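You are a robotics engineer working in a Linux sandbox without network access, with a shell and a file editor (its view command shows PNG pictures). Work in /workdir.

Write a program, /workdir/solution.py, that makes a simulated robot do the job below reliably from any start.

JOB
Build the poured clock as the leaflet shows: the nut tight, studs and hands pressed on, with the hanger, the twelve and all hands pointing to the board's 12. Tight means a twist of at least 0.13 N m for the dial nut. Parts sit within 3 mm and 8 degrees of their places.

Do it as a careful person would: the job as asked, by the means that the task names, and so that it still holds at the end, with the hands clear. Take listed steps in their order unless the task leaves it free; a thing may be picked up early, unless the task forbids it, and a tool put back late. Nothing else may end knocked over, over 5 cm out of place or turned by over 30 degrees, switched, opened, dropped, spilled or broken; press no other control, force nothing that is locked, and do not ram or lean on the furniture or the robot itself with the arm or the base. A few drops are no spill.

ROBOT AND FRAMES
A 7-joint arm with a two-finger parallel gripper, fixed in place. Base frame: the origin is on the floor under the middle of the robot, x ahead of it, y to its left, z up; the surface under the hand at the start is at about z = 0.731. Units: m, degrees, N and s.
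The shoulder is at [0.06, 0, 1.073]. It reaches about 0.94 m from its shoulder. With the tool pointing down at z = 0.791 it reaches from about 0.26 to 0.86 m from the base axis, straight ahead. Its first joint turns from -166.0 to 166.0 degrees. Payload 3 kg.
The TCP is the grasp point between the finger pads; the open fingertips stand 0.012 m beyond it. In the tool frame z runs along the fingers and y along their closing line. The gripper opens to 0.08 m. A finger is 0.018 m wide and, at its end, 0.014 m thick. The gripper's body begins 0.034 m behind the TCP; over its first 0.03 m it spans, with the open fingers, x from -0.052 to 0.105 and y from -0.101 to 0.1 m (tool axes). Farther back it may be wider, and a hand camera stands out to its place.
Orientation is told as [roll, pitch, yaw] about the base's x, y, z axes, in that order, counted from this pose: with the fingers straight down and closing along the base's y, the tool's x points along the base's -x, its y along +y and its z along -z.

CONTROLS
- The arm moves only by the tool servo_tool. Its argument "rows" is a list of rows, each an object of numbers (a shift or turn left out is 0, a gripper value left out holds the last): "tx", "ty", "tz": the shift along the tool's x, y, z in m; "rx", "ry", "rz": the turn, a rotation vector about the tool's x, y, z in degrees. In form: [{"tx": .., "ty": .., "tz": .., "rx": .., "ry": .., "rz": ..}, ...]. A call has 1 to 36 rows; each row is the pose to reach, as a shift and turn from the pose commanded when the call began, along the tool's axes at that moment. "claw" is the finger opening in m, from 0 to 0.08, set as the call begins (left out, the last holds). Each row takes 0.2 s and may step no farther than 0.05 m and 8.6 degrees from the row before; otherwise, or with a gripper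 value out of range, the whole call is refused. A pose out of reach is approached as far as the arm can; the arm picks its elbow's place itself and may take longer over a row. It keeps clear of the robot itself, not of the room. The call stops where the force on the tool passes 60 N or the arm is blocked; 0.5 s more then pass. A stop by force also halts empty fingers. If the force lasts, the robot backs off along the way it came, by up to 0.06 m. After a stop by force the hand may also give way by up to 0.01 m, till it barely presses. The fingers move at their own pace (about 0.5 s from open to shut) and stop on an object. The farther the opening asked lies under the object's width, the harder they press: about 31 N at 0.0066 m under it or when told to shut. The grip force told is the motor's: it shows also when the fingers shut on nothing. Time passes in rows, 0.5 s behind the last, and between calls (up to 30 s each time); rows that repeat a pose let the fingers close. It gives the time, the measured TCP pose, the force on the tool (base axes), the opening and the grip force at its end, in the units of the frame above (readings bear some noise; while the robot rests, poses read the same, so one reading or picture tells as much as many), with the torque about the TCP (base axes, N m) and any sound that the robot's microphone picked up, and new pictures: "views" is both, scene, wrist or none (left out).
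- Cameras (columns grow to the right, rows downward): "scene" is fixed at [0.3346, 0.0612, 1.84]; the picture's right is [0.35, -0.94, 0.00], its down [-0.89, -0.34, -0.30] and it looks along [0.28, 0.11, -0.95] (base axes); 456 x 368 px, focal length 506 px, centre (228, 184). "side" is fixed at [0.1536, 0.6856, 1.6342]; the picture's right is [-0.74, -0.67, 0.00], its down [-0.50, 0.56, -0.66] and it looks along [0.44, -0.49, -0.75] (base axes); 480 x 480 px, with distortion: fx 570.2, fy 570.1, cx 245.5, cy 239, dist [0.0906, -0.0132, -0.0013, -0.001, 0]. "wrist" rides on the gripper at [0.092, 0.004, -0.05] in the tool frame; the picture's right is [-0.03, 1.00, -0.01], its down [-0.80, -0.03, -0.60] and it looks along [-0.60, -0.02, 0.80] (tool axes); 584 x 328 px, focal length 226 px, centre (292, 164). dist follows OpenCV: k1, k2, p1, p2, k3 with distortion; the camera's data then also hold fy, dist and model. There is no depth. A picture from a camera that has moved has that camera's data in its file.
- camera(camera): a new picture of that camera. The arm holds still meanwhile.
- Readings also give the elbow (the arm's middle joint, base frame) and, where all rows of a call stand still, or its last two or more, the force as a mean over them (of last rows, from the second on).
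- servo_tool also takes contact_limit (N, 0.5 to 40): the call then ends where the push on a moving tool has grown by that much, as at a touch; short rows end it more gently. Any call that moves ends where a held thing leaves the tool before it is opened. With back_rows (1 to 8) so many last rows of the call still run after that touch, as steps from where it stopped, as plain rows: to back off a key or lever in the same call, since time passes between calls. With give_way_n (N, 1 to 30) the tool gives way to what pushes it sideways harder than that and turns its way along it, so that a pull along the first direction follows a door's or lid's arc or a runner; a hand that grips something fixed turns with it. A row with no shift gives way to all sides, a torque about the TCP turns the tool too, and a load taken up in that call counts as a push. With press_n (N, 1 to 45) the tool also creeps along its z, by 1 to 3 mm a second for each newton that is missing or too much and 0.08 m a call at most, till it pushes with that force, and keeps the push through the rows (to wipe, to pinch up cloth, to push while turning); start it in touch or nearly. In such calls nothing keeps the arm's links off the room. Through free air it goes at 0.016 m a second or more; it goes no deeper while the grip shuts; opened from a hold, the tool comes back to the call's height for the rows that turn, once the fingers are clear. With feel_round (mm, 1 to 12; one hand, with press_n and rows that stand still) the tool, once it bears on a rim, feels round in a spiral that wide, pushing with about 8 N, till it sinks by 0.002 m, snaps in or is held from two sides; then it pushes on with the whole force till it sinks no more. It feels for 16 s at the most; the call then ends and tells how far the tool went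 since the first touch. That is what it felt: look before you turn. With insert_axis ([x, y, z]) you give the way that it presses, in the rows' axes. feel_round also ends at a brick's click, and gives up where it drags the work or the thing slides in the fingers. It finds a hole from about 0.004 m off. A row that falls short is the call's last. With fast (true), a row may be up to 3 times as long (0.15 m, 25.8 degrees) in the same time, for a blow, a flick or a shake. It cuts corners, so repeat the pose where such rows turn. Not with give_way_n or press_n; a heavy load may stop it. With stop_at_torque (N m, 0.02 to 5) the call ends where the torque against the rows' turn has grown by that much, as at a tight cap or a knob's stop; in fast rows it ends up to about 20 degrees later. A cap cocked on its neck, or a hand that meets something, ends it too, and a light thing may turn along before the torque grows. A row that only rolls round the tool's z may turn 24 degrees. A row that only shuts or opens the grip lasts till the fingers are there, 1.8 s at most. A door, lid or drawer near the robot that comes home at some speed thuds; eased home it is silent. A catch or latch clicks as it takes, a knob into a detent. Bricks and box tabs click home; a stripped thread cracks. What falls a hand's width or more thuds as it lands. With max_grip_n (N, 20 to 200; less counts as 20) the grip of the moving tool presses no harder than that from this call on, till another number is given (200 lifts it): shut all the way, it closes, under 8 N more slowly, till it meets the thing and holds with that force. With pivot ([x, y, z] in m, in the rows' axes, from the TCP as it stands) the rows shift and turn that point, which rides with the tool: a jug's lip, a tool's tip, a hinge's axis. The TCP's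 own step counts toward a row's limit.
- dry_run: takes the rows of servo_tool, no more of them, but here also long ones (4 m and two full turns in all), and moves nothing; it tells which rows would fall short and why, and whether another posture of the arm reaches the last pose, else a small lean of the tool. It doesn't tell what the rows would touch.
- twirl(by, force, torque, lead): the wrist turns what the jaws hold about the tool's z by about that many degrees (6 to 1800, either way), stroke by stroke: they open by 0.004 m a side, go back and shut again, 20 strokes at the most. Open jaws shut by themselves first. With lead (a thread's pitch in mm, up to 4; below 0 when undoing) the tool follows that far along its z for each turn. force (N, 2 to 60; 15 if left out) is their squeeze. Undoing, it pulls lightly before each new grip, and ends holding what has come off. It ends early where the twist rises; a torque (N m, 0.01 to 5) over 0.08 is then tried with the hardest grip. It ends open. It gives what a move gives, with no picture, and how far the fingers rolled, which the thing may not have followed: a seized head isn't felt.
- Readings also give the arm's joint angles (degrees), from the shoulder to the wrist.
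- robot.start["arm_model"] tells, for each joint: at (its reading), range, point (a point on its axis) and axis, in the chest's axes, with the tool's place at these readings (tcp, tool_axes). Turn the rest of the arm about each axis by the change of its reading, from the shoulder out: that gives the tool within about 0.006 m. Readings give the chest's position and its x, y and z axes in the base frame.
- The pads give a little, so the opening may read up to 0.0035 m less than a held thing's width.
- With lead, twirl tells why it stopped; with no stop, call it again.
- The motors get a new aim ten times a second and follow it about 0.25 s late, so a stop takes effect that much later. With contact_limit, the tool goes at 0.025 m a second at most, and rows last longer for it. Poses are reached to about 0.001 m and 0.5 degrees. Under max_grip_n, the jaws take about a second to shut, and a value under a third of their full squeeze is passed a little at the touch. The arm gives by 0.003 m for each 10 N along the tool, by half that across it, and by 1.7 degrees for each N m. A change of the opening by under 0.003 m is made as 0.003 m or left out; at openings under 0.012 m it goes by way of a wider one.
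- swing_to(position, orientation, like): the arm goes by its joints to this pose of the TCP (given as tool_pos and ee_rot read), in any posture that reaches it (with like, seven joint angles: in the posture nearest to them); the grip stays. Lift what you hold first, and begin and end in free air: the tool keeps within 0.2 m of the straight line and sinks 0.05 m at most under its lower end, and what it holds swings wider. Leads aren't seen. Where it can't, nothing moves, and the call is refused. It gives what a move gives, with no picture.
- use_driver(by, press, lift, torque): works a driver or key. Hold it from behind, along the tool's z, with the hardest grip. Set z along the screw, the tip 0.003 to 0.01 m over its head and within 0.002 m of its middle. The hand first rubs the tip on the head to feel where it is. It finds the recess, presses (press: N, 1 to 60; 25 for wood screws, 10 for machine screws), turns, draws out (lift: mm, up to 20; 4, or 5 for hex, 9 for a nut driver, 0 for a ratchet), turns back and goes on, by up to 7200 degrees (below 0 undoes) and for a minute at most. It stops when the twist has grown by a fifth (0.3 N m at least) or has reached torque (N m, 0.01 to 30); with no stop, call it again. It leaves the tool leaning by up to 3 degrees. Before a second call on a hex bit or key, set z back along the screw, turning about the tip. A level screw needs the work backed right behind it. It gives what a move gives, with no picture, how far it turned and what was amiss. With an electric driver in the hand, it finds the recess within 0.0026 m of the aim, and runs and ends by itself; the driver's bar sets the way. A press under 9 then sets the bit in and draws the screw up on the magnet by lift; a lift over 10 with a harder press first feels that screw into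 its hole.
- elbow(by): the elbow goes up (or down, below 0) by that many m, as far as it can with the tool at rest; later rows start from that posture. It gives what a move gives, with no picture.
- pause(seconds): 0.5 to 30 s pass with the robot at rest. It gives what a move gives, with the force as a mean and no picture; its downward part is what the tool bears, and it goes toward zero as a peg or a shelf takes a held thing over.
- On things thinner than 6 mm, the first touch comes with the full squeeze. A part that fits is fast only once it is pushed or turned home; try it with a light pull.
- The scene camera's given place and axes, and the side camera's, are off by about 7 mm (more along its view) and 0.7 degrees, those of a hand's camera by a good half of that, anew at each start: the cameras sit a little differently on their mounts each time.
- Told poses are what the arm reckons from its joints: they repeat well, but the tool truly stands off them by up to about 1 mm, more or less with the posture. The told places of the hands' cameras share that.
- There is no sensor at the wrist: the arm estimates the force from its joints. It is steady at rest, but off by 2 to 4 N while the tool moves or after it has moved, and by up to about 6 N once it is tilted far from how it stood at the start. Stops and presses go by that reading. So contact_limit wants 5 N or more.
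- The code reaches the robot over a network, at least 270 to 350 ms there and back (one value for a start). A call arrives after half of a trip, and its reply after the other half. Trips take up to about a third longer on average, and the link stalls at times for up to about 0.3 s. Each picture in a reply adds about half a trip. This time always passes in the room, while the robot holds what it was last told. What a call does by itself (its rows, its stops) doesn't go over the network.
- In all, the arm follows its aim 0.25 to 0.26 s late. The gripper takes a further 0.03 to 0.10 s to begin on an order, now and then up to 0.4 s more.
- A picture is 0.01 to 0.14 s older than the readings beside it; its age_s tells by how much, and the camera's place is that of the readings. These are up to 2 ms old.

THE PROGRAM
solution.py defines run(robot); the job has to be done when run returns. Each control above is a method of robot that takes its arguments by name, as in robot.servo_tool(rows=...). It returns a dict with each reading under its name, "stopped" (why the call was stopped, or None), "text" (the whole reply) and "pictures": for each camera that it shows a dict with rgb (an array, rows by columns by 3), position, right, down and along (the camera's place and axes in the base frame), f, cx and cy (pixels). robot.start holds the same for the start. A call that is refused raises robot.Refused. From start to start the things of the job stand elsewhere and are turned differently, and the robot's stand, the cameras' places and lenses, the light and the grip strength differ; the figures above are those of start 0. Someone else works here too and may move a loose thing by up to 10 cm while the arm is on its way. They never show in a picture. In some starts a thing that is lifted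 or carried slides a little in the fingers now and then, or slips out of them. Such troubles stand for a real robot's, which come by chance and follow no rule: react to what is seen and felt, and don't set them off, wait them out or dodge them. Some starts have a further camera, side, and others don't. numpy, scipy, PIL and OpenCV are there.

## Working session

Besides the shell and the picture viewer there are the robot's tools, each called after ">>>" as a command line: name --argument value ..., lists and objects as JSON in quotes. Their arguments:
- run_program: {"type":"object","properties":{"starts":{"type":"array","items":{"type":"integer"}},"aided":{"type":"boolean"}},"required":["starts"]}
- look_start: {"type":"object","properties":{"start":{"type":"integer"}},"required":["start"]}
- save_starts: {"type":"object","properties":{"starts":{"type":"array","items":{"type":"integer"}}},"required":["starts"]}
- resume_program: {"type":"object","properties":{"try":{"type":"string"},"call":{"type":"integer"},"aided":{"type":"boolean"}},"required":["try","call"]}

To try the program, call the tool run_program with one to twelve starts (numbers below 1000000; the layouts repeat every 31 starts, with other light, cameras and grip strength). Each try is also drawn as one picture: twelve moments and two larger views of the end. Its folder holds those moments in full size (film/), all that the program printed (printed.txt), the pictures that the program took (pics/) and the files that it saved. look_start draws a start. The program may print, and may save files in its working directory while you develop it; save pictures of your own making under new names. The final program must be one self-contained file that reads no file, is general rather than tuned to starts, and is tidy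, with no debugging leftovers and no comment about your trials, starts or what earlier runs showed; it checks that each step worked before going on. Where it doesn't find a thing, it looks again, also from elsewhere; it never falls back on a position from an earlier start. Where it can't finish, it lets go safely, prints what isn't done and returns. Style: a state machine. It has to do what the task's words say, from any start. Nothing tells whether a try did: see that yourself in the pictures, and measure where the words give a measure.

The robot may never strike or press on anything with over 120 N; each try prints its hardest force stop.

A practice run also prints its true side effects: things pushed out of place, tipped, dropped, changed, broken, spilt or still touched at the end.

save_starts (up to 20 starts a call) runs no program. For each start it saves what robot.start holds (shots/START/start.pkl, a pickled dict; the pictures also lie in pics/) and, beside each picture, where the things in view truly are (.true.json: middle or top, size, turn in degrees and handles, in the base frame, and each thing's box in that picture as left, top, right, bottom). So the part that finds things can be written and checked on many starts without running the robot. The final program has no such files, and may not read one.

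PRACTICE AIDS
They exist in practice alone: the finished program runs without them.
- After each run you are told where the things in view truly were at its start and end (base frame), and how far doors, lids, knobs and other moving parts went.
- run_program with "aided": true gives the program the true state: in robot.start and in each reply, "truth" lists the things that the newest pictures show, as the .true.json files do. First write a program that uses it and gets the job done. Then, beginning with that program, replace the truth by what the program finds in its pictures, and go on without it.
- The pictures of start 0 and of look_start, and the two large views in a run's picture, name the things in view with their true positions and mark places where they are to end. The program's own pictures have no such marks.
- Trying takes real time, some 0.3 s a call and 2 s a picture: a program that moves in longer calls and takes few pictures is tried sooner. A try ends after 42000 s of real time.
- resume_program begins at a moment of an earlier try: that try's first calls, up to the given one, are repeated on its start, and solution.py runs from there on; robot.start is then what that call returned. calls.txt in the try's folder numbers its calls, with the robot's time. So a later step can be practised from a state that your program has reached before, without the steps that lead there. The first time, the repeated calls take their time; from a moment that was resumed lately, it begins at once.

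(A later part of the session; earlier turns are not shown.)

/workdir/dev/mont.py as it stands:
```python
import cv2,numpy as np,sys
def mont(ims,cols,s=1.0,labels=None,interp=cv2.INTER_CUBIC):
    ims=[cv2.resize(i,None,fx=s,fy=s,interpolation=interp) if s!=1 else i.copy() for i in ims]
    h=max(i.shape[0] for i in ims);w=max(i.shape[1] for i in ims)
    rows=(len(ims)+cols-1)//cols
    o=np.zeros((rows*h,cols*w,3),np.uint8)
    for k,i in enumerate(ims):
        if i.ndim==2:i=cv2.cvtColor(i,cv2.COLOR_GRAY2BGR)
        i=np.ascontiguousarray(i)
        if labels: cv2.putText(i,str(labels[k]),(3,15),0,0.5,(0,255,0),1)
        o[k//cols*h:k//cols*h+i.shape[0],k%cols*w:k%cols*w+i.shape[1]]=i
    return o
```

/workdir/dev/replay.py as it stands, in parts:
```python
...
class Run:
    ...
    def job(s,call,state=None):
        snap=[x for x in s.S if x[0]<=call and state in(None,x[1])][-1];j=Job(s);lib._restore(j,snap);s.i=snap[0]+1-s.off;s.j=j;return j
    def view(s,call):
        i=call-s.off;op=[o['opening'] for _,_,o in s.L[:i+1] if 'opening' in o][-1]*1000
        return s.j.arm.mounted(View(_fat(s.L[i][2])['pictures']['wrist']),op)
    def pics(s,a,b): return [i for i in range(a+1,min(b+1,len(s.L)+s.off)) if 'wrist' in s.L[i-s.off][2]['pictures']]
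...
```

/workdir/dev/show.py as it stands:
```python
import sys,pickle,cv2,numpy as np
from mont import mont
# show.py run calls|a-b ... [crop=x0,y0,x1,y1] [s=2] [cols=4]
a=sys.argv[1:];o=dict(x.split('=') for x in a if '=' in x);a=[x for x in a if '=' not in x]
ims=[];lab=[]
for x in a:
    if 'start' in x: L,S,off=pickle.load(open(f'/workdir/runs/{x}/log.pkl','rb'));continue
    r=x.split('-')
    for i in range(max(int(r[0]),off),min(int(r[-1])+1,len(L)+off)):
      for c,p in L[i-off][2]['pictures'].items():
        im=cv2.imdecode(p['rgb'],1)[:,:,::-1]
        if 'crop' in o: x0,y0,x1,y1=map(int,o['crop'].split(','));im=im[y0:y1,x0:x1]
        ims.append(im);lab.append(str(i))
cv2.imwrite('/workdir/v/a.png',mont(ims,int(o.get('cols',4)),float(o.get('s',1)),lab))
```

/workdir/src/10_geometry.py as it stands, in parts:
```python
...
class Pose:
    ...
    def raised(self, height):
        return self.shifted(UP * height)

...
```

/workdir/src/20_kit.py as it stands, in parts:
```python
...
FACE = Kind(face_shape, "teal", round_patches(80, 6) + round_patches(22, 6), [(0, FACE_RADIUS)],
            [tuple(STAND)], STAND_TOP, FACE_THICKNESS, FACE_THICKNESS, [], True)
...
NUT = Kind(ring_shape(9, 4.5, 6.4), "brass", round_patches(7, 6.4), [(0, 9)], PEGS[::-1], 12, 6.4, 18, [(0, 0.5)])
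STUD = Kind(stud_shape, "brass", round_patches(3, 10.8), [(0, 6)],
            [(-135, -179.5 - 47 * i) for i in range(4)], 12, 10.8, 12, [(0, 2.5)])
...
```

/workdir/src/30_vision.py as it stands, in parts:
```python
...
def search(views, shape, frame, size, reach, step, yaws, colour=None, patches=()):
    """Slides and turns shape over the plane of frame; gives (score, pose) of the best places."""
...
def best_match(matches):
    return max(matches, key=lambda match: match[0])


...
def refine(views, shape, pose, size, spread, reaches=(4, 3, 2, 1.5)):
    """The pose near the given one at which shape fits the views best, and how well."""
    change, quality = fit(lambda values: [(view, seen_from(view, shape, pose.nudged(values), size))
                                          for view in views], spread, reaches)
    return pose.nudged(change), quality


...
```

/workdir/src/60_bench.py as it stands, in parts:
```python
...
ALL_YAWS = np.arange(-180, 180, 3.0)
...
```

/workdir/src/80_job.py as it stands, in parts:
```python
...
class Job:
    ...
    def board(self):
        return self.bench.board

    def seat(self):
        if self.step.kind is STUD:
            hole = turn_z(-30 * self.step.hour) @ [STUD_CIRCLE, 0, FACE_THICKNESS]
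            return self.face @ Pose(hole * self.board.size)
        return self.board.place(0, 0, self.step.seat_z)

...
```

```bash
cd /workdir && cat src/20_kit.py src/30_vision.py
```

```text
# ---------------------------------------------------------------- the kit's drawing

TABLE_Z, MOVEMENT_TOP, POST_TOP, SHAFT_TIP = -16.0, 66.4, 70.4, 104.0
POSTS = [np.array([x, y]) for x in (52.0, -52.0) for y in (52.0, -52.0)]
STAND, STAND_RADIUS, STAND_TOP = np.array([31.0, -270.0]), 36.0, 55.8
FACE_RADIUS, FACE_THICKNESS, STUD_CIRCLE, TWELVE_LABEL = 90.0, 6.0, 71.0, 46.0
FACE_TOP = POST_TOP + FACE_THICKNESS
THREAD_TOP, THREAD_PITCH = 83.6, 1.0
ASKEW = 3.5  # a part that points further off is put right; the job allows 8
SHAFT_SECTIONS = [(4.0, MOVEMENT_TOP, THREAD_TOP), (2.8, THREAD_TOP, 91.7), (1.8, 91.7, 99), (1.1, 99, SHAFT_TIP)]


def nest_shape(eye):
    edges = [chain([(35, 35), (-35, 35), (-35, -35), (35, -35)], 58.8, 7),
             chain([(25.1, 0), (14, 5.2), (14, -5.2), (25.1, 0)], MOVEMENT_TOP, 2.5)]
    for post in POSTS:
        edges += [arc([*post, POST_TOP], 5.9, 16), flanks(post, 5.9, 30, 70, eye, 5)]
    return np.vstack(edges)


def board_shape(eye):
    return np.vstack([rectangle(-190, 150, -430, 430, 0, 16), rectangle(-146, -124, -340, -160, 12, 7),
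                      rectangle(-28, 28, -28, 28, MOVEMENT_TOP, 6),
                      *[arc([*post, POST_TOP], 6, 6) for post in POSTS]])


def shaft_shape(foot):
    """The shaft's sides above the height foot."""
    bare = [(radius, max(low, foot), high) for radius, low, high in SHAFT_SECTIONS if high > foot + 1]
    return lambda eye: np.vstack([flanks(np.zeros(2), radius, low, high, eye, int(high - low) + 1)
                                  for radius, low, high in bare])


def ring_shape(radius, bore, height):
    def shape(eye):
        near = bearing(eye)
        edges = [arc([0, 0, height], radius, 22, near + 180, 180), arc([0, 0, 0], radius, 22, near, 180),
                 arc([0, 0, height], bore, 10, near, 180)]
        if height > 4:
            edges += [flanks(np.zeros(2), radius, 0, height, eye, 3),
                      arc([0, 0, height], bore, 10, near + 180, 180)]
        return np.vstack(edges)
    return shape


def stud_shape(eye):
    near = bearing(eye)
    return np.vstack([arc([0, 0, 10.8], 4.8, 8, near + 180, 110), arc([0, 0, 0], 6, 12, near, 180),
                      arc([0, 0, 9.6], 6, 2, near + 105, 30), arc([0, 0, 9.6], 6, 2, near - 105, 30),
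                      flanks(np.zeros(2), 6, 0, 9.6, eye, 5)])


def bare_stud_shape(eye):
    """A stud with its pin, from any side."""
    near, axis = bearing(eye), np.zeros(2)
    pin = np.vstack([arc([0, 0, -5], 1.4, 3, near + 180 * (eye[2] < -5), 150), flanks(axis, 1.4, -5, -1, eye, 3)])
    if eye[2] > 0:
        through = pin[:, :2] + (eye[:2] - pin[:, :2]) * -pin[:, 2:3] / (eye[2] - pin[:, 2:3])
        pin[np.linalg.norm(through, axis=1) < 5.7, :3] = np.nan
    return np.vstack([arc([0, 0, 10.2], 5, 10, near + 180 * (eye[2] > 10), 150), flanks(axis, 5.7, 0, 9.6, eye, 5),
                      arc([0, 0, 0], 5.7, 10, near + 180 * (eye[2] < 0), 170), pin])


def hanger_shape(eye):
    edges = [rectangle(-12, 31, -12, 12, 1.5, 2.5), arc([0, 0, 1.5], 4.5, 16)]
    tab = chain([(31, 12), (50, 12), (50, -12), (31, -12)], -14, 3)
    through = tab[:, :3] + (eye - tab[:, :3]) * (15.5 / max(eye[2] + 14, 16))
    hidden = (through[:, 0] < 32) & (np.abs(through[:, 1]) < 13)
    tab[hidden, :3] = np.nan
    return np.vstack(edges + [tab])


def hand_shape(hub, hub_top, half_width, tip, bore):
    def shape(eye):
        blade = 2.7
        tail = blade * np.clip(0.5 + (eye[0] + 18) / 20, 0, 1)
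        edges = [arc([0, 0, hub_top], hub, 26, bearing(eye) + 180, 220),
                 chain([(hub + 4, half_width), (tip - 10, half_width), (tip, 0),
                        (tip - 10, -half_width), (hub + 4, -half_width)], blade, 2.5),
                 line([-18, half_width, tail], [-18, -half_width, tail], 5)]
        edges += [line([-hub - 2, y, blade], [-18, y, blade], 4) for y in (half_width, -half_width)]
        if bore:
            edges.append(arc([0, 0, hub_top], bore, 14))
        return np.vstack(edges)
    return shape


def face_shape(eye):
    near, top = bearing(eye), FACE_THICKNESS
    outside = length(eye[:2]) > FACE_RADIUS
    label = arc([0, 0, 0], 1, 30) * [15.1, 18.2, 0, 15.1 / 17, 18.2 / 17, 0] + [TWELVE_LABEL, 0, top, 0, 0, 0]
    span = 2 * np.degrees(np.arccos(FACE_RADIUS / length(eye[:2]))) if outside else 0.0
    rim = arc([0, 0, top], FACE_RADIUS - 0.2, 60, near)
    rim[np.abs(np.linspace(-177, 177, 60)) < span / 2, 2] = 0
    rings = [arc(turn_z(hour * 30) @ [STUD_CIRCLE, 0, top], 6.1, 12) for hour in (0, 3, 6, 9)]
    return np.vstack([rim, label, *rings])


def finger_shape(opening):
    """The edges of both pads that face the hand camera, in the tool's frame."""
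    edges = []
    for side in (1, -1):
        inner, seam, outer = (side * (opening / 2 + y) for y in (1.5, 9.4, 14.35))
        edges += [line([8.7, inner, 10], [8.7, seam, 10], 8), line([8.7, seam, 10], [8.7, seam, -5.5], 12),
                  line([8.7, outer, 10], [8.7, outer, -5.5], 8), line([-8.4, inner, -5.5], [-8.4, seam, -5.5], 8)]
    return np.vstack(edges)


@dataclass(eq=False)
class Kind:
    """A kind of part. Its frame has the origin under its hole, x the way it points."""
    shape: object
    colour: str
    patches: list       # points of its top that show its colour
    discs: list         # (x, radius) of discs that cover it
    rests: list         # (x, y) of the board's rests for it
    rest_z: float
    height: float
    width: float        # between the jaws
    grips: list         # (x, z) at which the fingertips can take it, the surest first
    pointed: bool = False
    attitudes: tuple = (Pose(),)  # the ways in which it may come to lie when it is dropped

    @property
    def thin(self):
        return self.height < 3

    def tipped(self, attitude):
        """How it looks when it lies in the attitude."""
        return replace(self, shape=lambda eye: placed(self.shape(attitude.inverse()(eye)), attitude),
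                       patches=attitude(self.patches))


def pitched(angle, x=0.0, z=0.0):
    return Pose([x, 0, z], turn([0, angle, 0]))


def round_patches(radius, z):
    return list(arc([0, 0, z], radius, 10)[:, :3])


def hand_kind(hub, hub_top, half_width, tip, bore, colour, rests):
    return Kind(hand_shape(hub, hub_top, half_width, tip, bore), colour,
                [(x, 0, 2.7) for x in (-15, -12, *np.linspace(14, tip - 8, 8))],
                [(0, hub), *[(x, half_width + 1) for x in np.arange(-14, tip, 7)]],
                rests, 14.1, hub_top, 2 * hub, [(0, 1.5)], True, tuple(map(pitched, (0, 8, -8, 16, -16))))


PEGS = [(-20, 160), (-20, 220), (-95, 160)]
HAND_RESTS = [(-112, 280), (18, 280), (-52, 350)]
HANGER = Kind(hanger_shape, "steel", [(x, y, 1.5) for x in (-8, 8, 17, 26) for y in (-8, 8)],
              [(0, 15), (19, 15), (38, 15)], [(72, 160)], 26.3, 1.5, 24,
              [(10, -2), (3, -2), (20, -2), (-4, -2), (14, 0.4)], True, (pitched(-20, z=4), pitched(0)))
RUBBER = Kind(ring_shape(12, 4.5, 2.4), "black", round_patches(8.5, 2.4), [(0, 12)],
              PEGS, 16, 2.4, 24, [(0, -2), (0, 0.4)])
FACE = Kind(face_shape, "teal", round_patches(80, 6) + round_patches(22, 6), [(0, FACE_RADIUS)],
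            [tuple(STAND)], STAND_TOP, FACE_THICKNESS, FACE_THICKNESS, [], True)
BRASS = Kind(ring_shape(10, 4.5, 1.6), "brass", round_patches(7.5, 1.6), [(0, 10)],
             PEGS[1:] + PEGS[:1], 16, 1.6, 20, [(0, -2), (0, 0.4)])
NUT = Kind(ring_shape(9, 4.5, 6.4), "brass", round_patches(7, 6.4), [(0, 9)], PEGS[::-1], 12, 6.4, 18, [(0, 0.5)])
STUD = Kind(stud_shape, "brass", round_patches(3, 10.8), [(0, 6)],
            [(-135, -179.5 - 47 * i) for i in range(4)], 12, 10.8, 12, [(0, 2.5)])
BARE_STUD = replace(STUD, shape=bare_stud_shape, pointed=True,
                    patches=[(0, 0, 5), (0, 3, 2), (0, -3, 2), (0, 3, 8), (0, -3, 8), (0, 0, -2.5), (0, 0, -4)],
                    attitudes=(pitched(180, z=10.8), pitched(0, z=5),
                               *[Pose(R=turn_z(yaw)) @ fallen for fallen in (pitched(-90, 5, 6), pitched(-46, 3.7, 4.3))
                                 for yaw in (0, 180)]))
HOUR = hand_kind(7.7, 6.2, 5, 46, 4.1, "white", HAND_RESTS)
MINUTE = hand_kind(6.8, 6.2, 4, 74, 3.3, "white", HAND_RESTS[1:] + HAND_RESTS[:1])
SECOND = hand_kind(5.5, 8.2, 2, 77.5, 0, "red", HAND_RESTS[::-1])


@dataclass(eq=False)
class Step:
    """A step of the leaflet."""
    name: str
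    kind: Kind
    seat_z: float       # the part's underside when it is home
    fixing: str         # the state that follows once the part has been lowered
    hour: int = 0       # for a stud, its place on the face

    @property
    def loose_kind(self):
        return BARE_STUD if self.kind is STUD else self.kind

    @property
    def rests(self):
        first = self.hour // 3 % 4
        return self.kind.rests[first:] + self.kind.rests[:first]


LEAFLET = [Step("hanger", HANGER, MOVEMENT_TOP, "let go"),
           Step("rubber washer", RUBBER, 68.0, "let go"),
           Step("face", FACE, POST_TOP, "let go"),
           Step("brass washer", BRASS, FACE_TOP, "let go"),
           Step("dial nut", NUT, 77.6, "run nut down"),
           *[Step(f"stud at {hour}", STUD, FACE_TOP, "press stud", hour) for hour in (12, 6, 3, 9)],
           Step("hour hand", HOUR, 86.0, "press hand"),
           Step("minute hand", MINUTE, 92.8, "press hand"),
           Step("second hand", SECOND, 100.0, "press hand")]

# ---------------------------------------------------------------- seeing

class View:
    """A picture with its camera. For the hand camera, tool is where the tool stood."""

    def __init__(self, picture):
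        axes = np.c_[picture["right"], picture["down"], picture["along"]]
        self.told = Pose(np.array(picture["position"]) * 1000, Rotation.from_matrix(axes).as_matrix())
        self.camera = self.told
        self.focal = np.array([picture["f"], picture.get("fy", picture["f"])])
        self.centre = np.array([picture["cx"], picture["cy"]]) - 0.5
        self.distortion = picture.get("dist")
        self.rgb = cv2.GaussianBlur(np.asarray(picture["rgb"], np.float32), (0, 0), 0.7)
        self.vivid = 2 * self.rgb - self.rgb.mean(2, keepdims=True)
        self.open = np.zeros(self.rgb.shape[:2], np.float32)
        self.open[3:-3, 3:-3] = 1
        self.grey = np.ones(3, np.float32)
        self.tool, self.opening = None, None

    def project(self, points):
        local = (points - self.camera.p) @ self.camera.R
        flat = local[..., :2] / np.maximum(local[..., 2:], 1e-3)
        if self.distortion is not None:
            k1, k2, p1, p2, k3 = self.distortion
            x, y = np.clip(flat[..., 0], -1, 1), np.clip(flat[..., 1], -1, 1)
            r2 = x * x + y * y
            gain = 1 + r2 * (k1 + r2 * (k2 + r2 * k3))
            flat = flat * gain[..., None] + np.stack([2 * p1 * x * y + p2 * (r2 + 2 * x * x),
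                                                      2 * p2 * x * y + p1 * (r2 + 2 * y * y)], -1)
        return np.clip(np.nan_to_num(flat * self.focal + self.centre, nan=-3000), -3000, 3000)

    def hide(self, corners):
        """Leaves out of all measuring what a convex body with these corners covers."""
        hull = cv2.convexHull(np.round(self.project(corners)).astype(np.int32))
        cv2.fillConvexPoly(self.open, hull, 0)


def sample(image, pixels, method=cv2.INTER_LINEAR):
    grid = np.atleast_3d(pixels).reshape(len(pixels), -1, 2).astype(np.float32)
    values = cv2.remap(image, grid, None, method, borderMode=cv2.BORDER_REPLICATE)
    return values.reshape(pixels.shape[:-1] + image.shape[2:])


def ramp(value, low, high):
    return np.clip((value - low) / (high - low), 0, 1)


def colour_map(view, colour):
    """How well each pixel has the named colour (0 to 1), judged against the board's grey."""
    level = np.log((view.rgb + 4) / view.grey)
    red, blue = level[..., 0] - level[..., 1], level[..., 2] - level[..., 1]
    if colour == "red":
        return ramp(red, 0.45, 0.75)
    if colour == "teal":
        return ramp(-red, 0.1, 0.35)
    if colour == "brass":
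        return ramp(-blue - 0.6 * np.maximum(red, 0), 0.15, 0.4)
    brightness = view.rgb.mean(2)
    small = cv2.resize(brightness, None, fx=0.25, fy=0.25, interpolation=cv2.INTER_AREA)
    around = cv2.resize(cv2.medianBlur(small.astype(np.uint8), 27), brightness.shape[::-1])
    contrast = np.log((brightness + 4) / (around.astype(np.float32) + 4))
    plain = ramp(-np.hypot(red, blue), -0.4, -0.2)
    if colour == "black":
        return plain * ramp(-contrast, 0.15, 0.45)
    if colour == "white":
        return plain * ramp(contrast, 0.0, 0.25)
    return plain


def edge_grain(view, pixels):
    """Edge directions over a grid of pixels, as doubled angles of length up to 1."""
    image = cv2.GaussianBlur(sample(view.vivid, pixels), (0, 0), 0.8)
    slope = cv2.Sobel(image, -1, 0, 1, scale=0.125) + 1j * cv2.Sobel(image, -1, 1, 0, scale=0.125)
    floor = (1.0 + 0.018 * image.mean(2)) ** 2 * 3
    return ((slope ** 2).sum(2) / ((np.abs(slope) ** 2).sum(2) + floor)).astype(np.complex64)


def search(views, shape, frame, size, reach, step, yaws, colour=None, patches=()):
    """Slides and turns shape over the plane of frame; gives (score, pose) of the best places."""
    half = np.ceil(np.broadcast_to(reach, 2) / step).astype(int)
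    rows, columns = 2 * half + 1
    scores = np.zeros((len(yaws), rows, columns), np.float32)
    counts = np.zeros((rows, columns), np.float32)
    patches = np.reshape(patches, (-1, 3)) * size
    margin = int(np.nanmax(np.linalg.norm(shape(UP * 500)[:, :2], axis=1)) * size / step) + 3
    axes = [np.arange(-n - margin, n + margin + 1) * step for n in half]
    plane = np.stack(np.meshgrid(*axes, [0.0], indexing="ij"), -1)[:, :, 0]

    def window(layer, point):
        i, j = np.round(point[:2] / step).astype(int) + margin
        return layer[i:i + rows, j:j + columns]

    for view in views:
        eye, grains = frame.inverse()(view.camera.p) / size, {}
        pixels = view.project(frame(plane + UP * (patches[0, 2] if colour else 0)))
        visible = sample(view.open, pixels)
        counts += window(visible, np.zeros(2))
        tint = (sample(colour_map(view, colour), pixels) - 0.6) * visible if colour else None
        for score, yaw in zip(scores, yaws):
            outline = placed(shape(turn_z(-yaw) @ eye), Pose(R=turn_z(yaw)), size)
            outline = outline[np.isfinite(outline[:, 0]) & (np.abs(outline[:, 5]) < 0.5)]
            for point in outline:
                z = round(point[2] / step)
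                if z not in grains:
                    pixels = view.project(frame(plane + UP * point[2]))
                    grain = edge_grain(view, pixels) * sample(view.open, pixels)
                    grains[z] = grain.real.copy(), grain.imag.copy()
                normal = -complex(point[3], point[4]) ** 2 / len(outline)
                score += normal.real * window(grains[z][0], point) + normal.imag * window(grains[z][1], point)
            for point in patches @ turn_z(yaw).T:
                score += window(tint, point) * (0.5 / len(patches))
    best, which = scores.max(0) / np.maximum(counts, 1), scores.argmax(0)
    found = []
    for _ in range(8):
        i, j = np.unravel_index(best.argmax(), best.shape)
        spot = Pose([(i - half[0]) * step, (j - half[1]) * step, 0], turn_z(yaws[which[i, j]]))
        found.append((float(best[i, j]), frame @ spot))
        best[max(i - 5, 0):i + 6, max(j - 5, 0):j + 6] = -1
    return found


def best_match(matches):
    return max(matches, key=lambda match: match[0])


def nearest_edges(view, outline, reach):
    """For each sample, the picture's edge across it: its pixel, its normal and a weight."""
    pixels = view.project(outline[:, :3])
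    along = view.project(outline[:, :3] + 0.05 * outline[:, 3:]) - pixels
    along /= np.linalg.norm(along, axis=1, keepdims=True) + 1e-9
    normal = along[:, ::-1] * [-1, 1]
    steps = np.arange(-reach - 1, reach + 1.01, 0.5)
    across = pixels[:, None] + normal[:, None] * steps[None, :, None]
    profile = sum(sample(view.vivid, across + k * along[:, None], cv2.INTER_CUBIC) for k in (-1, 0, 1)) / 3
    slope = np.linalg.norm(profile[:, 2:] - profile[:, :-2], axis=2)
    before, here, after, steps = slope[:, :-2], slope[:, 1:-1], slope[:, 2:], steps[2:-2]
    merit = here * ((here >= before) & (here >= after)) * np.exp(-0.5 * (steps / reach) ** 2)
    pick = np.arange(len(pixels)), merit.argmax(1)
    bend = np.minimum(before[pick] - 2 * here[pick] + after[pick], -1e-6)
    offset = steps[pick[1]] + np.clip(0.25 * (before[pick] - after[pick]) / bend, -0.25, 0.25)
    visible = sample(view.open, pixels) > 0.99
    weight = visible * (merit[pick] > 4) * np.minimum(here[pick] / 15, 1)
    return pixels + normal * offset[:, None], normal, weight, visible


def fit(model, spread, reaches):
    """Finds the values for which the outlines model(values), as (view, outline) pairs, lie on
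    the pictures' edges. spread says how far each value may be from 0. Also gives the share of
    the visible samples that found their edge."""
    spread = np.array(spread, float)
    free = np.flatnonzero(spread)
    values, prior = np.zeros(len(spread)), (1.0 / spread[free]) ** 2

    def gaps(trial, edges):
        return np.concatenate([((view.project(outline[:, :3]) - found[0]) * found[1]).sum(1)
                               for (view, outline), found in zip(model(trial), edges)])

    for reach in reaches:
        edges = [nearest_edges(view, outline, reach) for view, outline in model(values)]
        gap = gaps(values, edges)
        slopes = np.array([gaps(values + 0.01 * np.eye(len(values))[i], edges) - gap for i in free]).T * 100
        weight = np.concatenate([found[2] for found in edges]) * (np.abs(slopes).max(1) < 50)
        change = np.zeros(len(free))
        for softness in (3, 2, 1.5, 1, 1, 1, 1):
            trust = weight / (1 + ((gap + slopes @ change) / (softness * max(0.35, reach / 5))) ** 2)
            change = -np.linalg.solve(slopes.T @ (slopes * trust[:, None]) + np.diag(prior),
                                      slopes.T @ (trust * gap) + prior * values[free])
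        values[free] += change
    on_edge = (np.abs(gaps(values, edges)) < 0.9) & (weight > 0.4)
    return values, on_edge.sum() / max(sum(found[3].sum() for found in edges), 0.3 * len(on_edge))


def refine(views, shape, pose, size, spread, reaches=(4, 3, 2, 1.5)):
    """The pose near the given one at which shape fits the views best, and how well."""
    change, quality = fit(lambda values: [(view, seen_from(view, shape, pose.nudged(values), size))
                                          for view in views], spread, reaches)
    return pose.nudged(change), quality


def spot_board(view, table_z):
    """Seeks the board anywhere within the arm's reach; gives the match's score and the board."""
    frame = Pose([450, 100, table_z - TABLE_Z])
    rough = search([view], board_shape, frame, 0.96, (550, 850), 12, np.arange(-180, 180, 3.0))
    matches = [(*search([view], board_shape, pose, size, 36, 4, np.arange(-4, 4.1, 0.8))[0], size)
               for _, near in rough[:2] for pose in (near, near.nudged([-40, 0, 0, 0, 0, 180]))
               for size in np.arange(0.88, 1.05, 0.016)]
    score, pose, size = best_match(matches)
    return score, Board(pose, size)
```

```bash
cd /workdir/dev && python3 show.py 047_start50 302-305 s=1.5 cols=2; cat t20.py | head -30; cat lib.py
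```

```text
from replay import *
import lib
lib.trace=lambda *a:None
for r,c in(('043_start11',130),('044_start28',86),('039_start30',512),('038_start8',243)):
    R=Run(r);j=R.job(c);B=j.bench;b=j.board;step=j.step;print(step.name);rng=np.random.default_rng(0)
    for y in range(50,260,25):
        row=''
        for x in range(-120,90,20):
            if step.kind is STUD: part=b.place(x,-y,0,rng.uniform(0,360))@BARE_STUD.attitudes[rng.integers(6)]
            else: part=b.place(x,y,0,rng.uniform(0,360))
            if gaps_to(B.obstacles(step)[2:],b.local([part.p]))[0]<step.kind.width/2: row+='#';continue
            try: row+='c' if B.clearing_move(step,part) else 'd' if B.dragging_move(step,part) else '?'
            except Trouble: row+='.'
        print(y,row)
import glob,sys,pickle,time
from mont import mont
for _f in sorted(glob.glob('/workdir/src/*.py')): exec(compile(open(_f).read(),_f,'exec'))
np.set_printoptions(suppress=True,precision=2,linewidth=200)
def draw(v,E,s=3,box=None,c=None):
    im=cv2.resize(np.ascontiguousarray(v.rgb[:,:,::-1]).clip(0,255).astype(np.uint8),None,fx=s,fy=s,interpolation=cv2.INTER_CUBIC)
    P0=v.project(E[:,:3]);P=(P0+.5)*s-.5;ok=sample(v.open,P0)>.99
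    for p,k in zip(P,ok): cv2.circle(im,(int(round(p[0])),int(round(p[1]))),1 if s>1 else 0,(0,255,0) if k else (255,0,255),-1)
    if box:
        P=P[P[:,0]>-1000]
        c=((P.min(0)+P.max(0))/2 if c is None else (v.project(c)+.5)*s).astype(int); x0=int(np.clip(c[0]-box*s//2,0,im.shape[1]-box*s));y0=int(np.clip(c[1]-box*s//2,0,im.shape[0]-box*s)); im=im[y0:y0+box*s,x0:x0+box*s]
    return im
```

View /workdir/v/a.png

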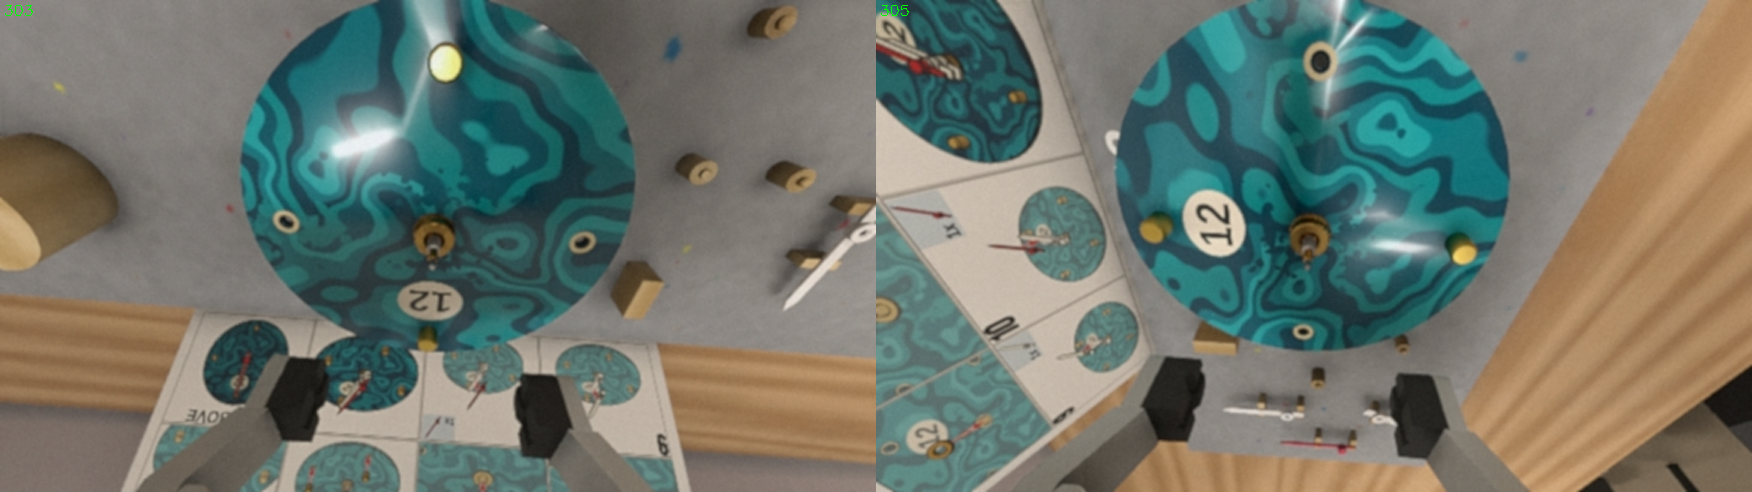

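```bash
cd /workdir/dev && ls ../runs | sed 's/_start.*//' | uniq -c | tr '\n' ' ' | sed 's/  */ /g'; cat > t21.py <<'E'
from replay import *
import lib,glob,collections,sys
lib.trace=lambda *a:None
out=collections.defaultdict(list)
def ev(views,kind,seat,size):
    score, part = best_match(search(views, kind.shape, seat.raised(height), size, 1.4, 0.7, ALL_YAWS if kind.pointed else [0], kind.colour, kind.patches)[0] for height in (range(7) if kind is NUT else [0]))
    part, quality = refine(views, kind.shape, part, size, [1, 1, 2, 0, 0, 5 * kind.pointed])
    return score,quality
for d in sorted(glob.glob('/workdir/runs/04[3-7]_start*')):
    r=d.split('/')[-1]
    try: R=Run(r)
    except Exception as e: continue
    if R.off: continue
    for k,s in enumerate(R.S[:-1]):
        if s[1]=='check' and R.S[k+1][1]=='next step':
            try: j=R.job(R.S[k+1][0],'next step')
            except Exception as e: print(r,e);break
            views=[R.view(c) for c in R.pics(s[0],R.S[k+1][0])]
            st=j.step
            if st.kind is not FACE: out[st.name.split(' at')[0],1].append((*ev(views,st.kind,j.seat(),j.board.size),r))
            td=list(j.to_do)
            for n in td[1:2]+[x for x in td[2:] if x.kind is STUD and st.kind in(NUT,STUD)]:
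                if n.kind is FACE: continue
                j.to_do=[n];out[n.name.split(' at')[0],0].append((*ev(views,n.kind,j.seat(),j.board.size),r))
pickle.dump(dict(out),open('/tmp/chk.pkl','wb'))
for k in sorted(out):
    a=np.array([x[:2] for x in out[k]]);a=np.c_[a,a.sum(1)];print(k,len(a),'min',a.min(0),'med',np.median(a,0),'max',a.max(0))
E
OMP_NUM_THREADS=1 timeout 550 python3 t21.py
```

```text
 1 003 4 004 2 006 1 007 1 008 1 009 1 010 1 011 1 012 1 013 1 014 2 015 1 016 1 017 1 018 1 019 1 020 1 021 2 022 1 023 2 024 1 025 1 026 6 027 8 028 12 029 1 030 1 031 1 032 1 033 1 034 1 035 1 036 1 037 1 038 6 039 1 040 1 041 1 042 1 043 1 044 1 045 1 046 12 047 ('brass washer', 0) 12 min [0.04 0.32 0.41] med [0.12 0.41 0.52] max [0.17 0.48 0.65]
('brass washer', 1) 12 min [0.74 0.71 1.57] med [0.91 0.83 1.75] max [0.95 0.9  1.85]
('dial nut', 0) 12 min [0.48 0.64 1.16] med [0.6  0.71 1.29] max [0.65 0.8  1.39]
('dial nut', 1) 12 min [0.76 0.7  1.49] med [0.9  0.81 1.72] max [0.95 0.89 1.81]
('hanger', 1) 12 min [0.82 0.8  1.63] med [0.89 0.89 1.79] max [0.97 0.92 1.86]
('hour hand', 0) 11 min [0.02 0.31 0.33] med [0.1  0.41 0.5 ] max [0.19 0.46 0.61]
('hour hand', 1) 11 min [0.89 0.81 1.73] med [0.93 0.88 1.8 ] max [0.98 0.91 1.89]
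('minute hand', 0) 11 min [0.25 0.4  0.67] med [0.28 0.48 0.76] max [0.3  0.56 0.84]
('minute hand', 1) 11 min [1.   0.87 1.89] med [1.03 0.93 1.96] max [1.08 0.98 2.03]
('rubber washer', 0) 12 min [0.09 0.44 0.53] med [0.15 0.52 0.69] max [0.19 0.59 0.73]
('rubber washer', 1) 12 min [0.52 0.61 1.19] med [0.61 0.73 1.32] max [0.74 0.93 1.67]
('second hand', 0) 11 min [-0.09  0.32  0.29] med [-0.04  0.41  0.37] max [-0.01  0.51  0.44]
('second hand', 1) 10 min [1.05 0.83 1.9 ] med [1.08 0.9  1.97] max [1.11 0.97 2.07]
('stud', 0) 117 min [0.17 0.31 0.65] med [0.37 0.65 1.03] max [0.49 0.84 1.27]
('stud', 1) 45 min [0.79 0.63 1.51] med [1.07 0.88 1.93] max [1.15 0.96 2.05]
```

```bash
cd /workdir && cat src/60_bench.py src/45_room.py
```

```text
# ---------------------------------------------------------------- working at the board

TRAVEL_Z = 145.0
CLEAR_SPOT = (-160.0, -115.0)  # the hand has room there at any heading
ALL_YAWS = np.arange(-180, 180, 3.0)
ALL_HEADINGS = np.array(sorted(range(-165, 181, 15), key=abs))


class Bench:
    """The arm at the work board. solids holds, for each step, what its part takes up."""

    def __init__(self, arm, board):
        self.arm, self.board = arm, board
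        self.solids = {}
        for step in LEAFLET:
            self.note(step, board.place(*step.rests[0], step.kind.rest_z))

    def note(self, step, part):
        centres = self.board.local(part([(x * self.board.size, 0, 0) for x, _ in step.kind.discs]))
        self.solids[step] = [pillar(centre, radius, centre[2] + step.kind.height, centre[2] - 3)
                             for centre, (_, radius) in zip(centres, step.kind.discs)]

    def note_found(self, step, part, loose):
        """A part that lies where another loose one was thought to be has changed places with it."""
        for other in loose:
            if gaps_to(self.solids[other], self.board.local([part.p]))[0] < 0:
                self.note(other, self.board.place(*self.solids[step][0][:2], other.kind.rest_z))
        self.note(step, part)

    def obstacles(self, but):
        return [*FIXTURES, SHAFT, *(solid for step, some in self.solids.items() if step is not but for solid in some)]

    def room(self, tool, opening, but=None):
        """The room that the hand has to spare at this pose, below 0 if it would touch something."""
        solids = self.obstacles(but)
        fingers = self.board.local(tool(finger_points(opening)))
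        spare = min(gaps_to(solids, fingers).min() - 0.3, gaps_to_leaflet(fingers).min())
        if spare < 0:
            return spare
        body = self.board.local(tool(HAND_BODY))
        return min(spare, gaps_to(solids, body).min() - 3, gaps_to_leaflet(body).min() - 5)

    def allows(self, tool, opening, but=None):
        return self.arm.overreach(tool) < -8 and self.arm.twist(tool) < 160 and self.room(tool, opening, but) >= 0

    def clear_way(self, poses):
        return all(self.room(pose, self.arm.opening) > 3 for pose in poses)

    def in_the_open(self, tool):
        """The pose, drawn out from under the face if it cannot be lifted from where it is."""
        outward = turn_z(bearing(tool.p - self.board.pose.p))[:, 0]
        above = self.board.local(tool.p)[2] > MOVEMENT_TOP
        for pose in (tool.shifted(outward * distance) for distance in range(0, 100, 10)):
            if above or self.clear_way(pose.raised(height) for height in range(20, 100, 10)):
                return pose
        return tool

    def travel(self, goal, **options):
        """Up, across and down to the goal; straight there if it is near and the way is free."""
        arm = self.arm
        direct = arm.between(arm.aim, goal, 12)
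        if len(direct) < 10 and self.clear_way(direct):
            return arm.go(goal, **options)
        start, end = self.in_the_open(arm.aim), self.in_the_open(goal)
        for rise in (0, 30, 60):
            level = self.board.at(0, 0, TRAVEL_Z + rise)[2]
            tops = [arm.within_reach(pose.raised(max(level - pose.p[2], 0))) for pose in (start, end)]
            if self.clear_way(arm.between(*tops, 25)):
                break
        return arm.go(start, *tops, end, goal, **options)

    def look_at(self, point, heading, past, height):
        """A view with the fingers past the point and above it, as near to the heading as can be."""
        for rise in (0, 25, 50, 90, 150):
            for swing in ALL_HEADINGS:
                axes = tool_axes(self.board.pose.yaw + heading + swing)
                tool = self.arm.within_reach(Pose(point - axes[:, 0] * past + UP * (height + rise), axes))
                if self.allows(tool, 60):
                    self.travel(tool, claw=0.06)
                    return self.arm.look()
        raise Trouble("there is no place to look from")

    def examine(self, kind, spot):
        """Takes a close look round the spot; gives the part's pose, or None if it isn't there."""
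        size, top = self.board.size, spot(UP * kind.height)
        if kind is FACE:
            view, reach, step = self.look_at(top, -30, -110, 110), 50, 2
        else:
            view, reach, step = self.look_at(top, 0, 45, 45), (58, 35) if kind.pointed else 22, 1
        score, part = search([view], kind.shape, spot, size, reach, step, ALL_YAWS if kind.pointed else [0],
                             kind.colour, kind.patches)[0]
        part, quality = refine([view], kind.shape, part, size, [3, 3, 0.2, 0, 0, 5 * kind.pointed])
        trace("examine", score, quality, self.board.local(part.p), wrap(part.yaw - self.board.pose.yaw))
        return (part, view) if score > 0.72 and quality > 0.68 else None

    def likely_spots(self, step, near):
        """Looks over the board, onto the clock and under it, from near outwards; yields what is like the part."""
        board, kind = self.board, step.loose_kind
        near = board.at(*step.rests[0], 0) if near is None else near
        tipped = kind.tipped(kind.attitudes[0])
        looks = [((x, y, 0), 0, 10, 230 if kind is FACE else 150) for x in (-170, 30) for y in range(-450, 451, 180)]
        looks += [(turn_z(heading) @ [-70, 0, 0], heading, -70, 62) for heading in (90, 0, -90)]
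        looks += [((0, 0, min(step.seat_z, FACE_TOP)), 0, 15, 110)]
        for point, *where in sorted(looks, key=lambda look: length((board.at(*look[0]) - near)[:2])):
            view = self.look_at(board.at(*point), *where)
            matches = search([view], tipped.shape, board.place(*point), board.size, (130, 110), 1.5,
                             ALL_YAWS if step.kind.pointed else [0], kind.colour, tipped.patches)
            trace("likely", np.round(point), *["%.2f@%d,%d" % (s, *board.local(spot.p)[:2]) for s, spot in matches if s > .4 and self.in_sight(spot.p, view, step)])
            yield from (spot for score, spot in matches if score > 0.55 and self.in_sight(spot.p, view, step))

    def in_sight(self, point, view, step):
        """Whether the step's part, lying at the point, would show in the view rather than something else."""
        others = [solid for other, some in self.solids.items() if other is not step and other.kind is not FACE
                  for solid in some]
        ray = self.board.local(np.linspace(point + UP * (step.kind.height + 2), view.camera.p, 80))
        return gaps_to(self.obstacles(step), ray).min() > 0 and gaps_to(others, self.board.local([point]))[0] > 1

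    def examine_stray(self, step, spot):
        """Like examine, but from two sides, for a part that may lie at any height and in any attitude."""
        kind, size, here = step.loose_kind, self.board.size, self.board.local(spot.p)
        if kind is FACE:
            return self.examine(kind, spot)
        gap, towards = min((length(centre - here[:2]) - radius, bearing(centre - here[:2]))
                           for centre, radius in ((np.zeros(2), FACE_RADIUS), (STAND, STAND_RADIUS)))
        past, apart = (gap - 45, 40) if gap < 60 and here[2] < STAND_TOP - 5 else (25, 65)
        views = [self.look_at(spot.p, towards + side * apart, past, 62) for side in (1, -1)]
        yaws = np.arange(0, 180, 15) if kind is BARE_STUD else np.r_[-18:19:3, 162:199:3] if kind.pointed else [0]
        sway = 4 * step.kind.pointed

        def match(attitude):
            tipped = kind.tipped(attitude)
            score, ground = best_match(search(views, tipped.shape, Pose(spot.p + UP * rise, turn_z(spot.yaw)), size,
                                              30, 1.2, yaws, kind.colour, tipped.patches)[0]
                                       for rise in range(-20, 21, 2))
            ground, quality = refine(views, tipped.shape, ground, size, [3, 3, 2, sway, sway, 8 * kind.pointed])
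            trace("stray", score, quality, self.board.local(ground.p), wrap(ground.yaw - self.board.pose.yaw), (ground @ attitude).tilt)
            plausible = score > 0.55 and any(self.in_sight(ground.p, view, step) for view in views)
            afloat = abs(gaps_to(self.obstacles(step), self.board.local([ground.p]))[0]) * (kind is BARE_STUD)
            return quality * plausible - 0.08 * max(afloat - 1.2, 0), ground @ attitude

        quality, part = best_match(map(match, kind.attitudes))
        return (part, views[0]) if quality > 0.65 else None

    def can_close(self, tool, step, opening):
        return self.allows(tool, opening, step) and self.allows(tool, step.kind.width * self.board.size - 2, step)

    def grasp(self, step, part, seat):
        """The tool's poses for taking the part and for putting it on its seat, as upright as can be, or None.
        A stud that lies on its side is taken from above, and so put in from beside the face."""
        kind, size, ahead = step.kind, self.board.size, self.board.pose.yaw
        if part.tilt < 60:
            ways = [(*spot, lean, roll) for spot in kind.grips for lean in range(-32, 33, 4) for roll in range(-6, 7, 3)]
            ways.sort(key=lambda way: np.abs(np.subtract(way, (*kind.grips[0], 0, 0))) @ [0.7, 15, 1, 3])
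            takes = [0, 180] if kind.pointed or part.tilt > 25 else ALL_HEADINGS + ahead - part.yaw
            takes, puts = sorted(takes, key=lambda heading: abs(wrap(part.yaw + heading - ahead))), ALL_HEADINGS
        else:
            ways, takes = [(-2, 1.5, -70, 0), (-3.5, 1.5, -80, 0)], [0]
            puts = ALL_HEADINGS + bearing(self.board.local(seat.p))
        for (x, z, lean, roll), heading in product(ways, takes):
            axes = tool_axes(heading, lean) @ turn([roll, 0, 0])
            tip = np.array([x, 0, z]) * size + UP * 7 * abs(np.sin(np.radians(lean)))
            on_part = Pose(tip - axes[:, 2] * FINGERTIP, axes)
            take = part @ on_part
            if self.can_close(take, step, kind.width + 12) and self.allows(take.raised(25), 60, step):
                for goal in [seat] if kind.pointed else [Pose(seat.p, turn_z(ahead + put - heading)) for put in puts]:
                    if self.allows((goal @ on_part).raised(7), kind.width + 8, step):
                        trace("grasp", x, z, lean, roll, round(wrap(part.yaw + heading - ahead)), round(wrap(goal.yaw + heading - ahead)))
                        return take, goal @ on_part
        return None

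    def clearing_move(self, step, part):
        """The tool's poses for taking the part any which way and for putting it on the clear spot, or None.
        A stud that stands on its head is tipped over between the two."""
        kind, board, on_head = step.kind, self.board, part.tilt > 135
        middle = part(np.array([kind.grips[0][0], 0, kind.height / 2]) * board.size)
        foot = middle - UP * (kind.width if 35 < part.tilt < 135 else kind.height) / 2 * board.size

        def tool(ground, heading, lean):
            axes = tool_axes(heading, lean)
            pose = Pose(ground - axes @ [5 * np.sign(lean), 0, FINGERTIP], axes)
            return pose.raised(ground[2] + 1 - pose(finger_points(0))[:, 2].min())

        leans = [(lean, lean) for lean in ((0, -16) if kind.thin else (0, -16, -32, -40, -48))]
        headings = part.yaw + np.array([0, 180, 15, -15, 165, 195]) if kind.pointed else board.pose.yaw + ALL_HEADINGS
        for (lean, last_lean), heading in product([(-48, 20), (20, -48)] if on_head else leans, headings):
            take = tool(foot, heading, lean)
            if self.can_close(take, step, kind.width + 18) and self.allows(take.raised(3), kind.width + 18, step):
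                for swing in ALL_HEADINGS + 60:
                    put = tool(board.at(*CLEAR_SPOT, 0), heading + swing, last_lean)
                    if self.allows(put.raised(1), kind.width + 18, step):
                        trace("clearing", lean, round(wrap(heading - board.pose.yaw)), swing)
                        return take, put
        return None

    def dragging_move(self, step, part):
        """The shut fingertips on top of the part, and the shortest shift that brings it where the hand has room."""
        kind, outward = step.kind, bearing(part.p - self.board.pose.p)
        top = part.p + UP * kind.height * self.board.size

        def free(tools):
            return all(self.allows(tool.raised(0.5), 0, step) for tool in tools)

        leaning = [Pose(top, tool_axes(outward + swing, lean)) @ Pose([8, 0, -FINGERTIP])
                   for lean in (-20, -30, -38, -46) for swing in ALL_HEADINGS[:9]]
        leaning = [tool for tool in leaning if free([tool, tool.raised(5)])]
        upright = [Pose(top + UP * FINGERTIP, tool_axes(heading + (part.yaw if kind.pointed else outward)))
                   for heading in (0, 180)]
        for distance, swing in product(range(30, 200, 20), ALL_HEADINGS[:13]):
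            shift = turn_z(outward + swing)[:, 0] * distance
            if any(all(self.can_close(tool.shifted(shift * share), step, kind.width + 18) for share in (0.8, 1))
                   for tool in upright):
                for tool in leaning:
                    if free(tool.shifted(shift * share) for share in np.linspace(0.1, 1, 10)):
                        trace("dragging", distance, swing, tool.tilt)
                        return tool, shift
        raise Trouble("it cannot be reached where it lies")

    def straddle(self, step, head):
        """The open hand with one fingertip on a stud's head and the other just over the far side of the face."""
        inward = bearing(self.board.pose.p - head)
        slope = np.degrees(np.arcsin((head[2] - self.board.at(0, 0, FACE_TOP)[2] - 2.5) / (80 + FINGER_THICKNESS)))
        for swing in (25, -25, 35, -35):
            across = turn_z(inward + swing) @ turn([0, slope, 0])
            tools = [Pose(head + across @ [42, 0, FINGERTIP], across @ tool_axes(side)) for side in (90, -90)]
            for tool in sorted(tools, key=self.arm.twist):
                if self.allows(tool.raised(2), 80, step):
                    return tool
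        raise Trouble("there is no room to press it")


# ---------------------------------------------------------------- room for the hand

def block(x0, x1, y0, y1, top):
    """An upright solid: middle, half sides, rounding, top and bottom, in the board's frame."""
    return (x0 + x1) / 2, (y0 + y1) / 2, (x1 - x0) / 2, (y1 - y0) / 2, 0, top, -np.inf


def pillar(centre, radius, top, bottom=-np.inf):
    return centre[0], centre[1], 0, 0, radius, top, bottom


FIXTURES = [block(-900, 900, -1200, 1200, TABLE_Z), block(-190, 150, -430, 430, 0),
            block(-35, 35, -35, 35, 59), block(-28, 28, -28, 28, MOVEMENT_TOP),
            *[pillar(post, 6, POST_TOP) for post in POSTS], pillar(STAND, STAND_RADIUS, STAND_TOP),
            block(-146, -124, -340, -160, 12), block(60, 98, 153, 167, HANGER.rest_z),
            *[pillar(kind.rests[0], 6.5, kind.rest_z) for kind in (RUBBER, BRASS, NUT)],
            *[block(x + side - 4, x + side + 4, y - 13, y + 13, 14) for x, y in HAND_RESTS for side in (-22, 22)]]
SHAFT = pillar((0, 0), 4, SHAFT_TIP)
LEAFLET_FOOT, LEAFLET_SLOPE, LEAFLET_HALF_WIDTH = 160.0, 60.0, 225.0


def gaps_to(solids, points):
    """The distance from each point to the nearest solid, below 0 inside."""
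    solids = np.array(solids, float)
    out = np.abs(points[:, None, :2] - solids[:, :2]) - solids[:, 2:4]
    side = np.linalg.norm(np.maximum(out, 0), axis=2) + np.minimum(out.max(2), 0) - solids[:, 4]
    above = np.maximum(points[:, 2:] - solids[:, 5], solids[:, 6] - points[:, 2:])
    return (np.hypot(np.maximum(side, 0), np.maximum(above, 0)) + np.minimum(np.maximum(side, above), 0)).min(1)


def gaps_to_leaflet(points):
    slope = np.radians(LEAFLET_SLOPE)
    ahead = (LEAFLET_FOOT - points[:, 0]) * np.sin(slope) + (points[:, 2] - TABLE_Z) * np.cos(slope)
    return np.maximum(ahead, np.abs(points[:, 1]) - LEAFLET_HALF_WIDTH)


def box_points(xs, ys, zs, spacing):
    grid = np.stack(np.meshgrid(*[np.linspace(low, high, int(abs(high - low) / spacing) + 2)
                                  for low, high in (xs, ys, zs)]), -1).reshape(-1, 3)
    return grid[np.isin(grid[:, 0], xs) | np.isin(grid[:, 1], ys) | np.isin(grid[:, 2], zs)]


HAND_BODY = np.vstack([box_points((-32, 32), (-102, 102), (-100, -34), 14),
                       box_points((44, 105), (-22, 22), (-80, -34), 15),
                       box_points((-52, -42), (-22, 22), (-80, -42), 15),
                       box_points((-45, 45), (-45, 45), (-260, -100), 30)])


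def finger_points(opening):
    finger = box_points((-9, 9), (0, 14), (-34, FINGERTIP), 6)
    finger[:, 1] = opening / 2 + finger[:, 1] * np.interp(finger[:, 2], (-34, -5), (2.2, 1))
    return np.vstack([finger, finger * [1, -1, 1]])
```

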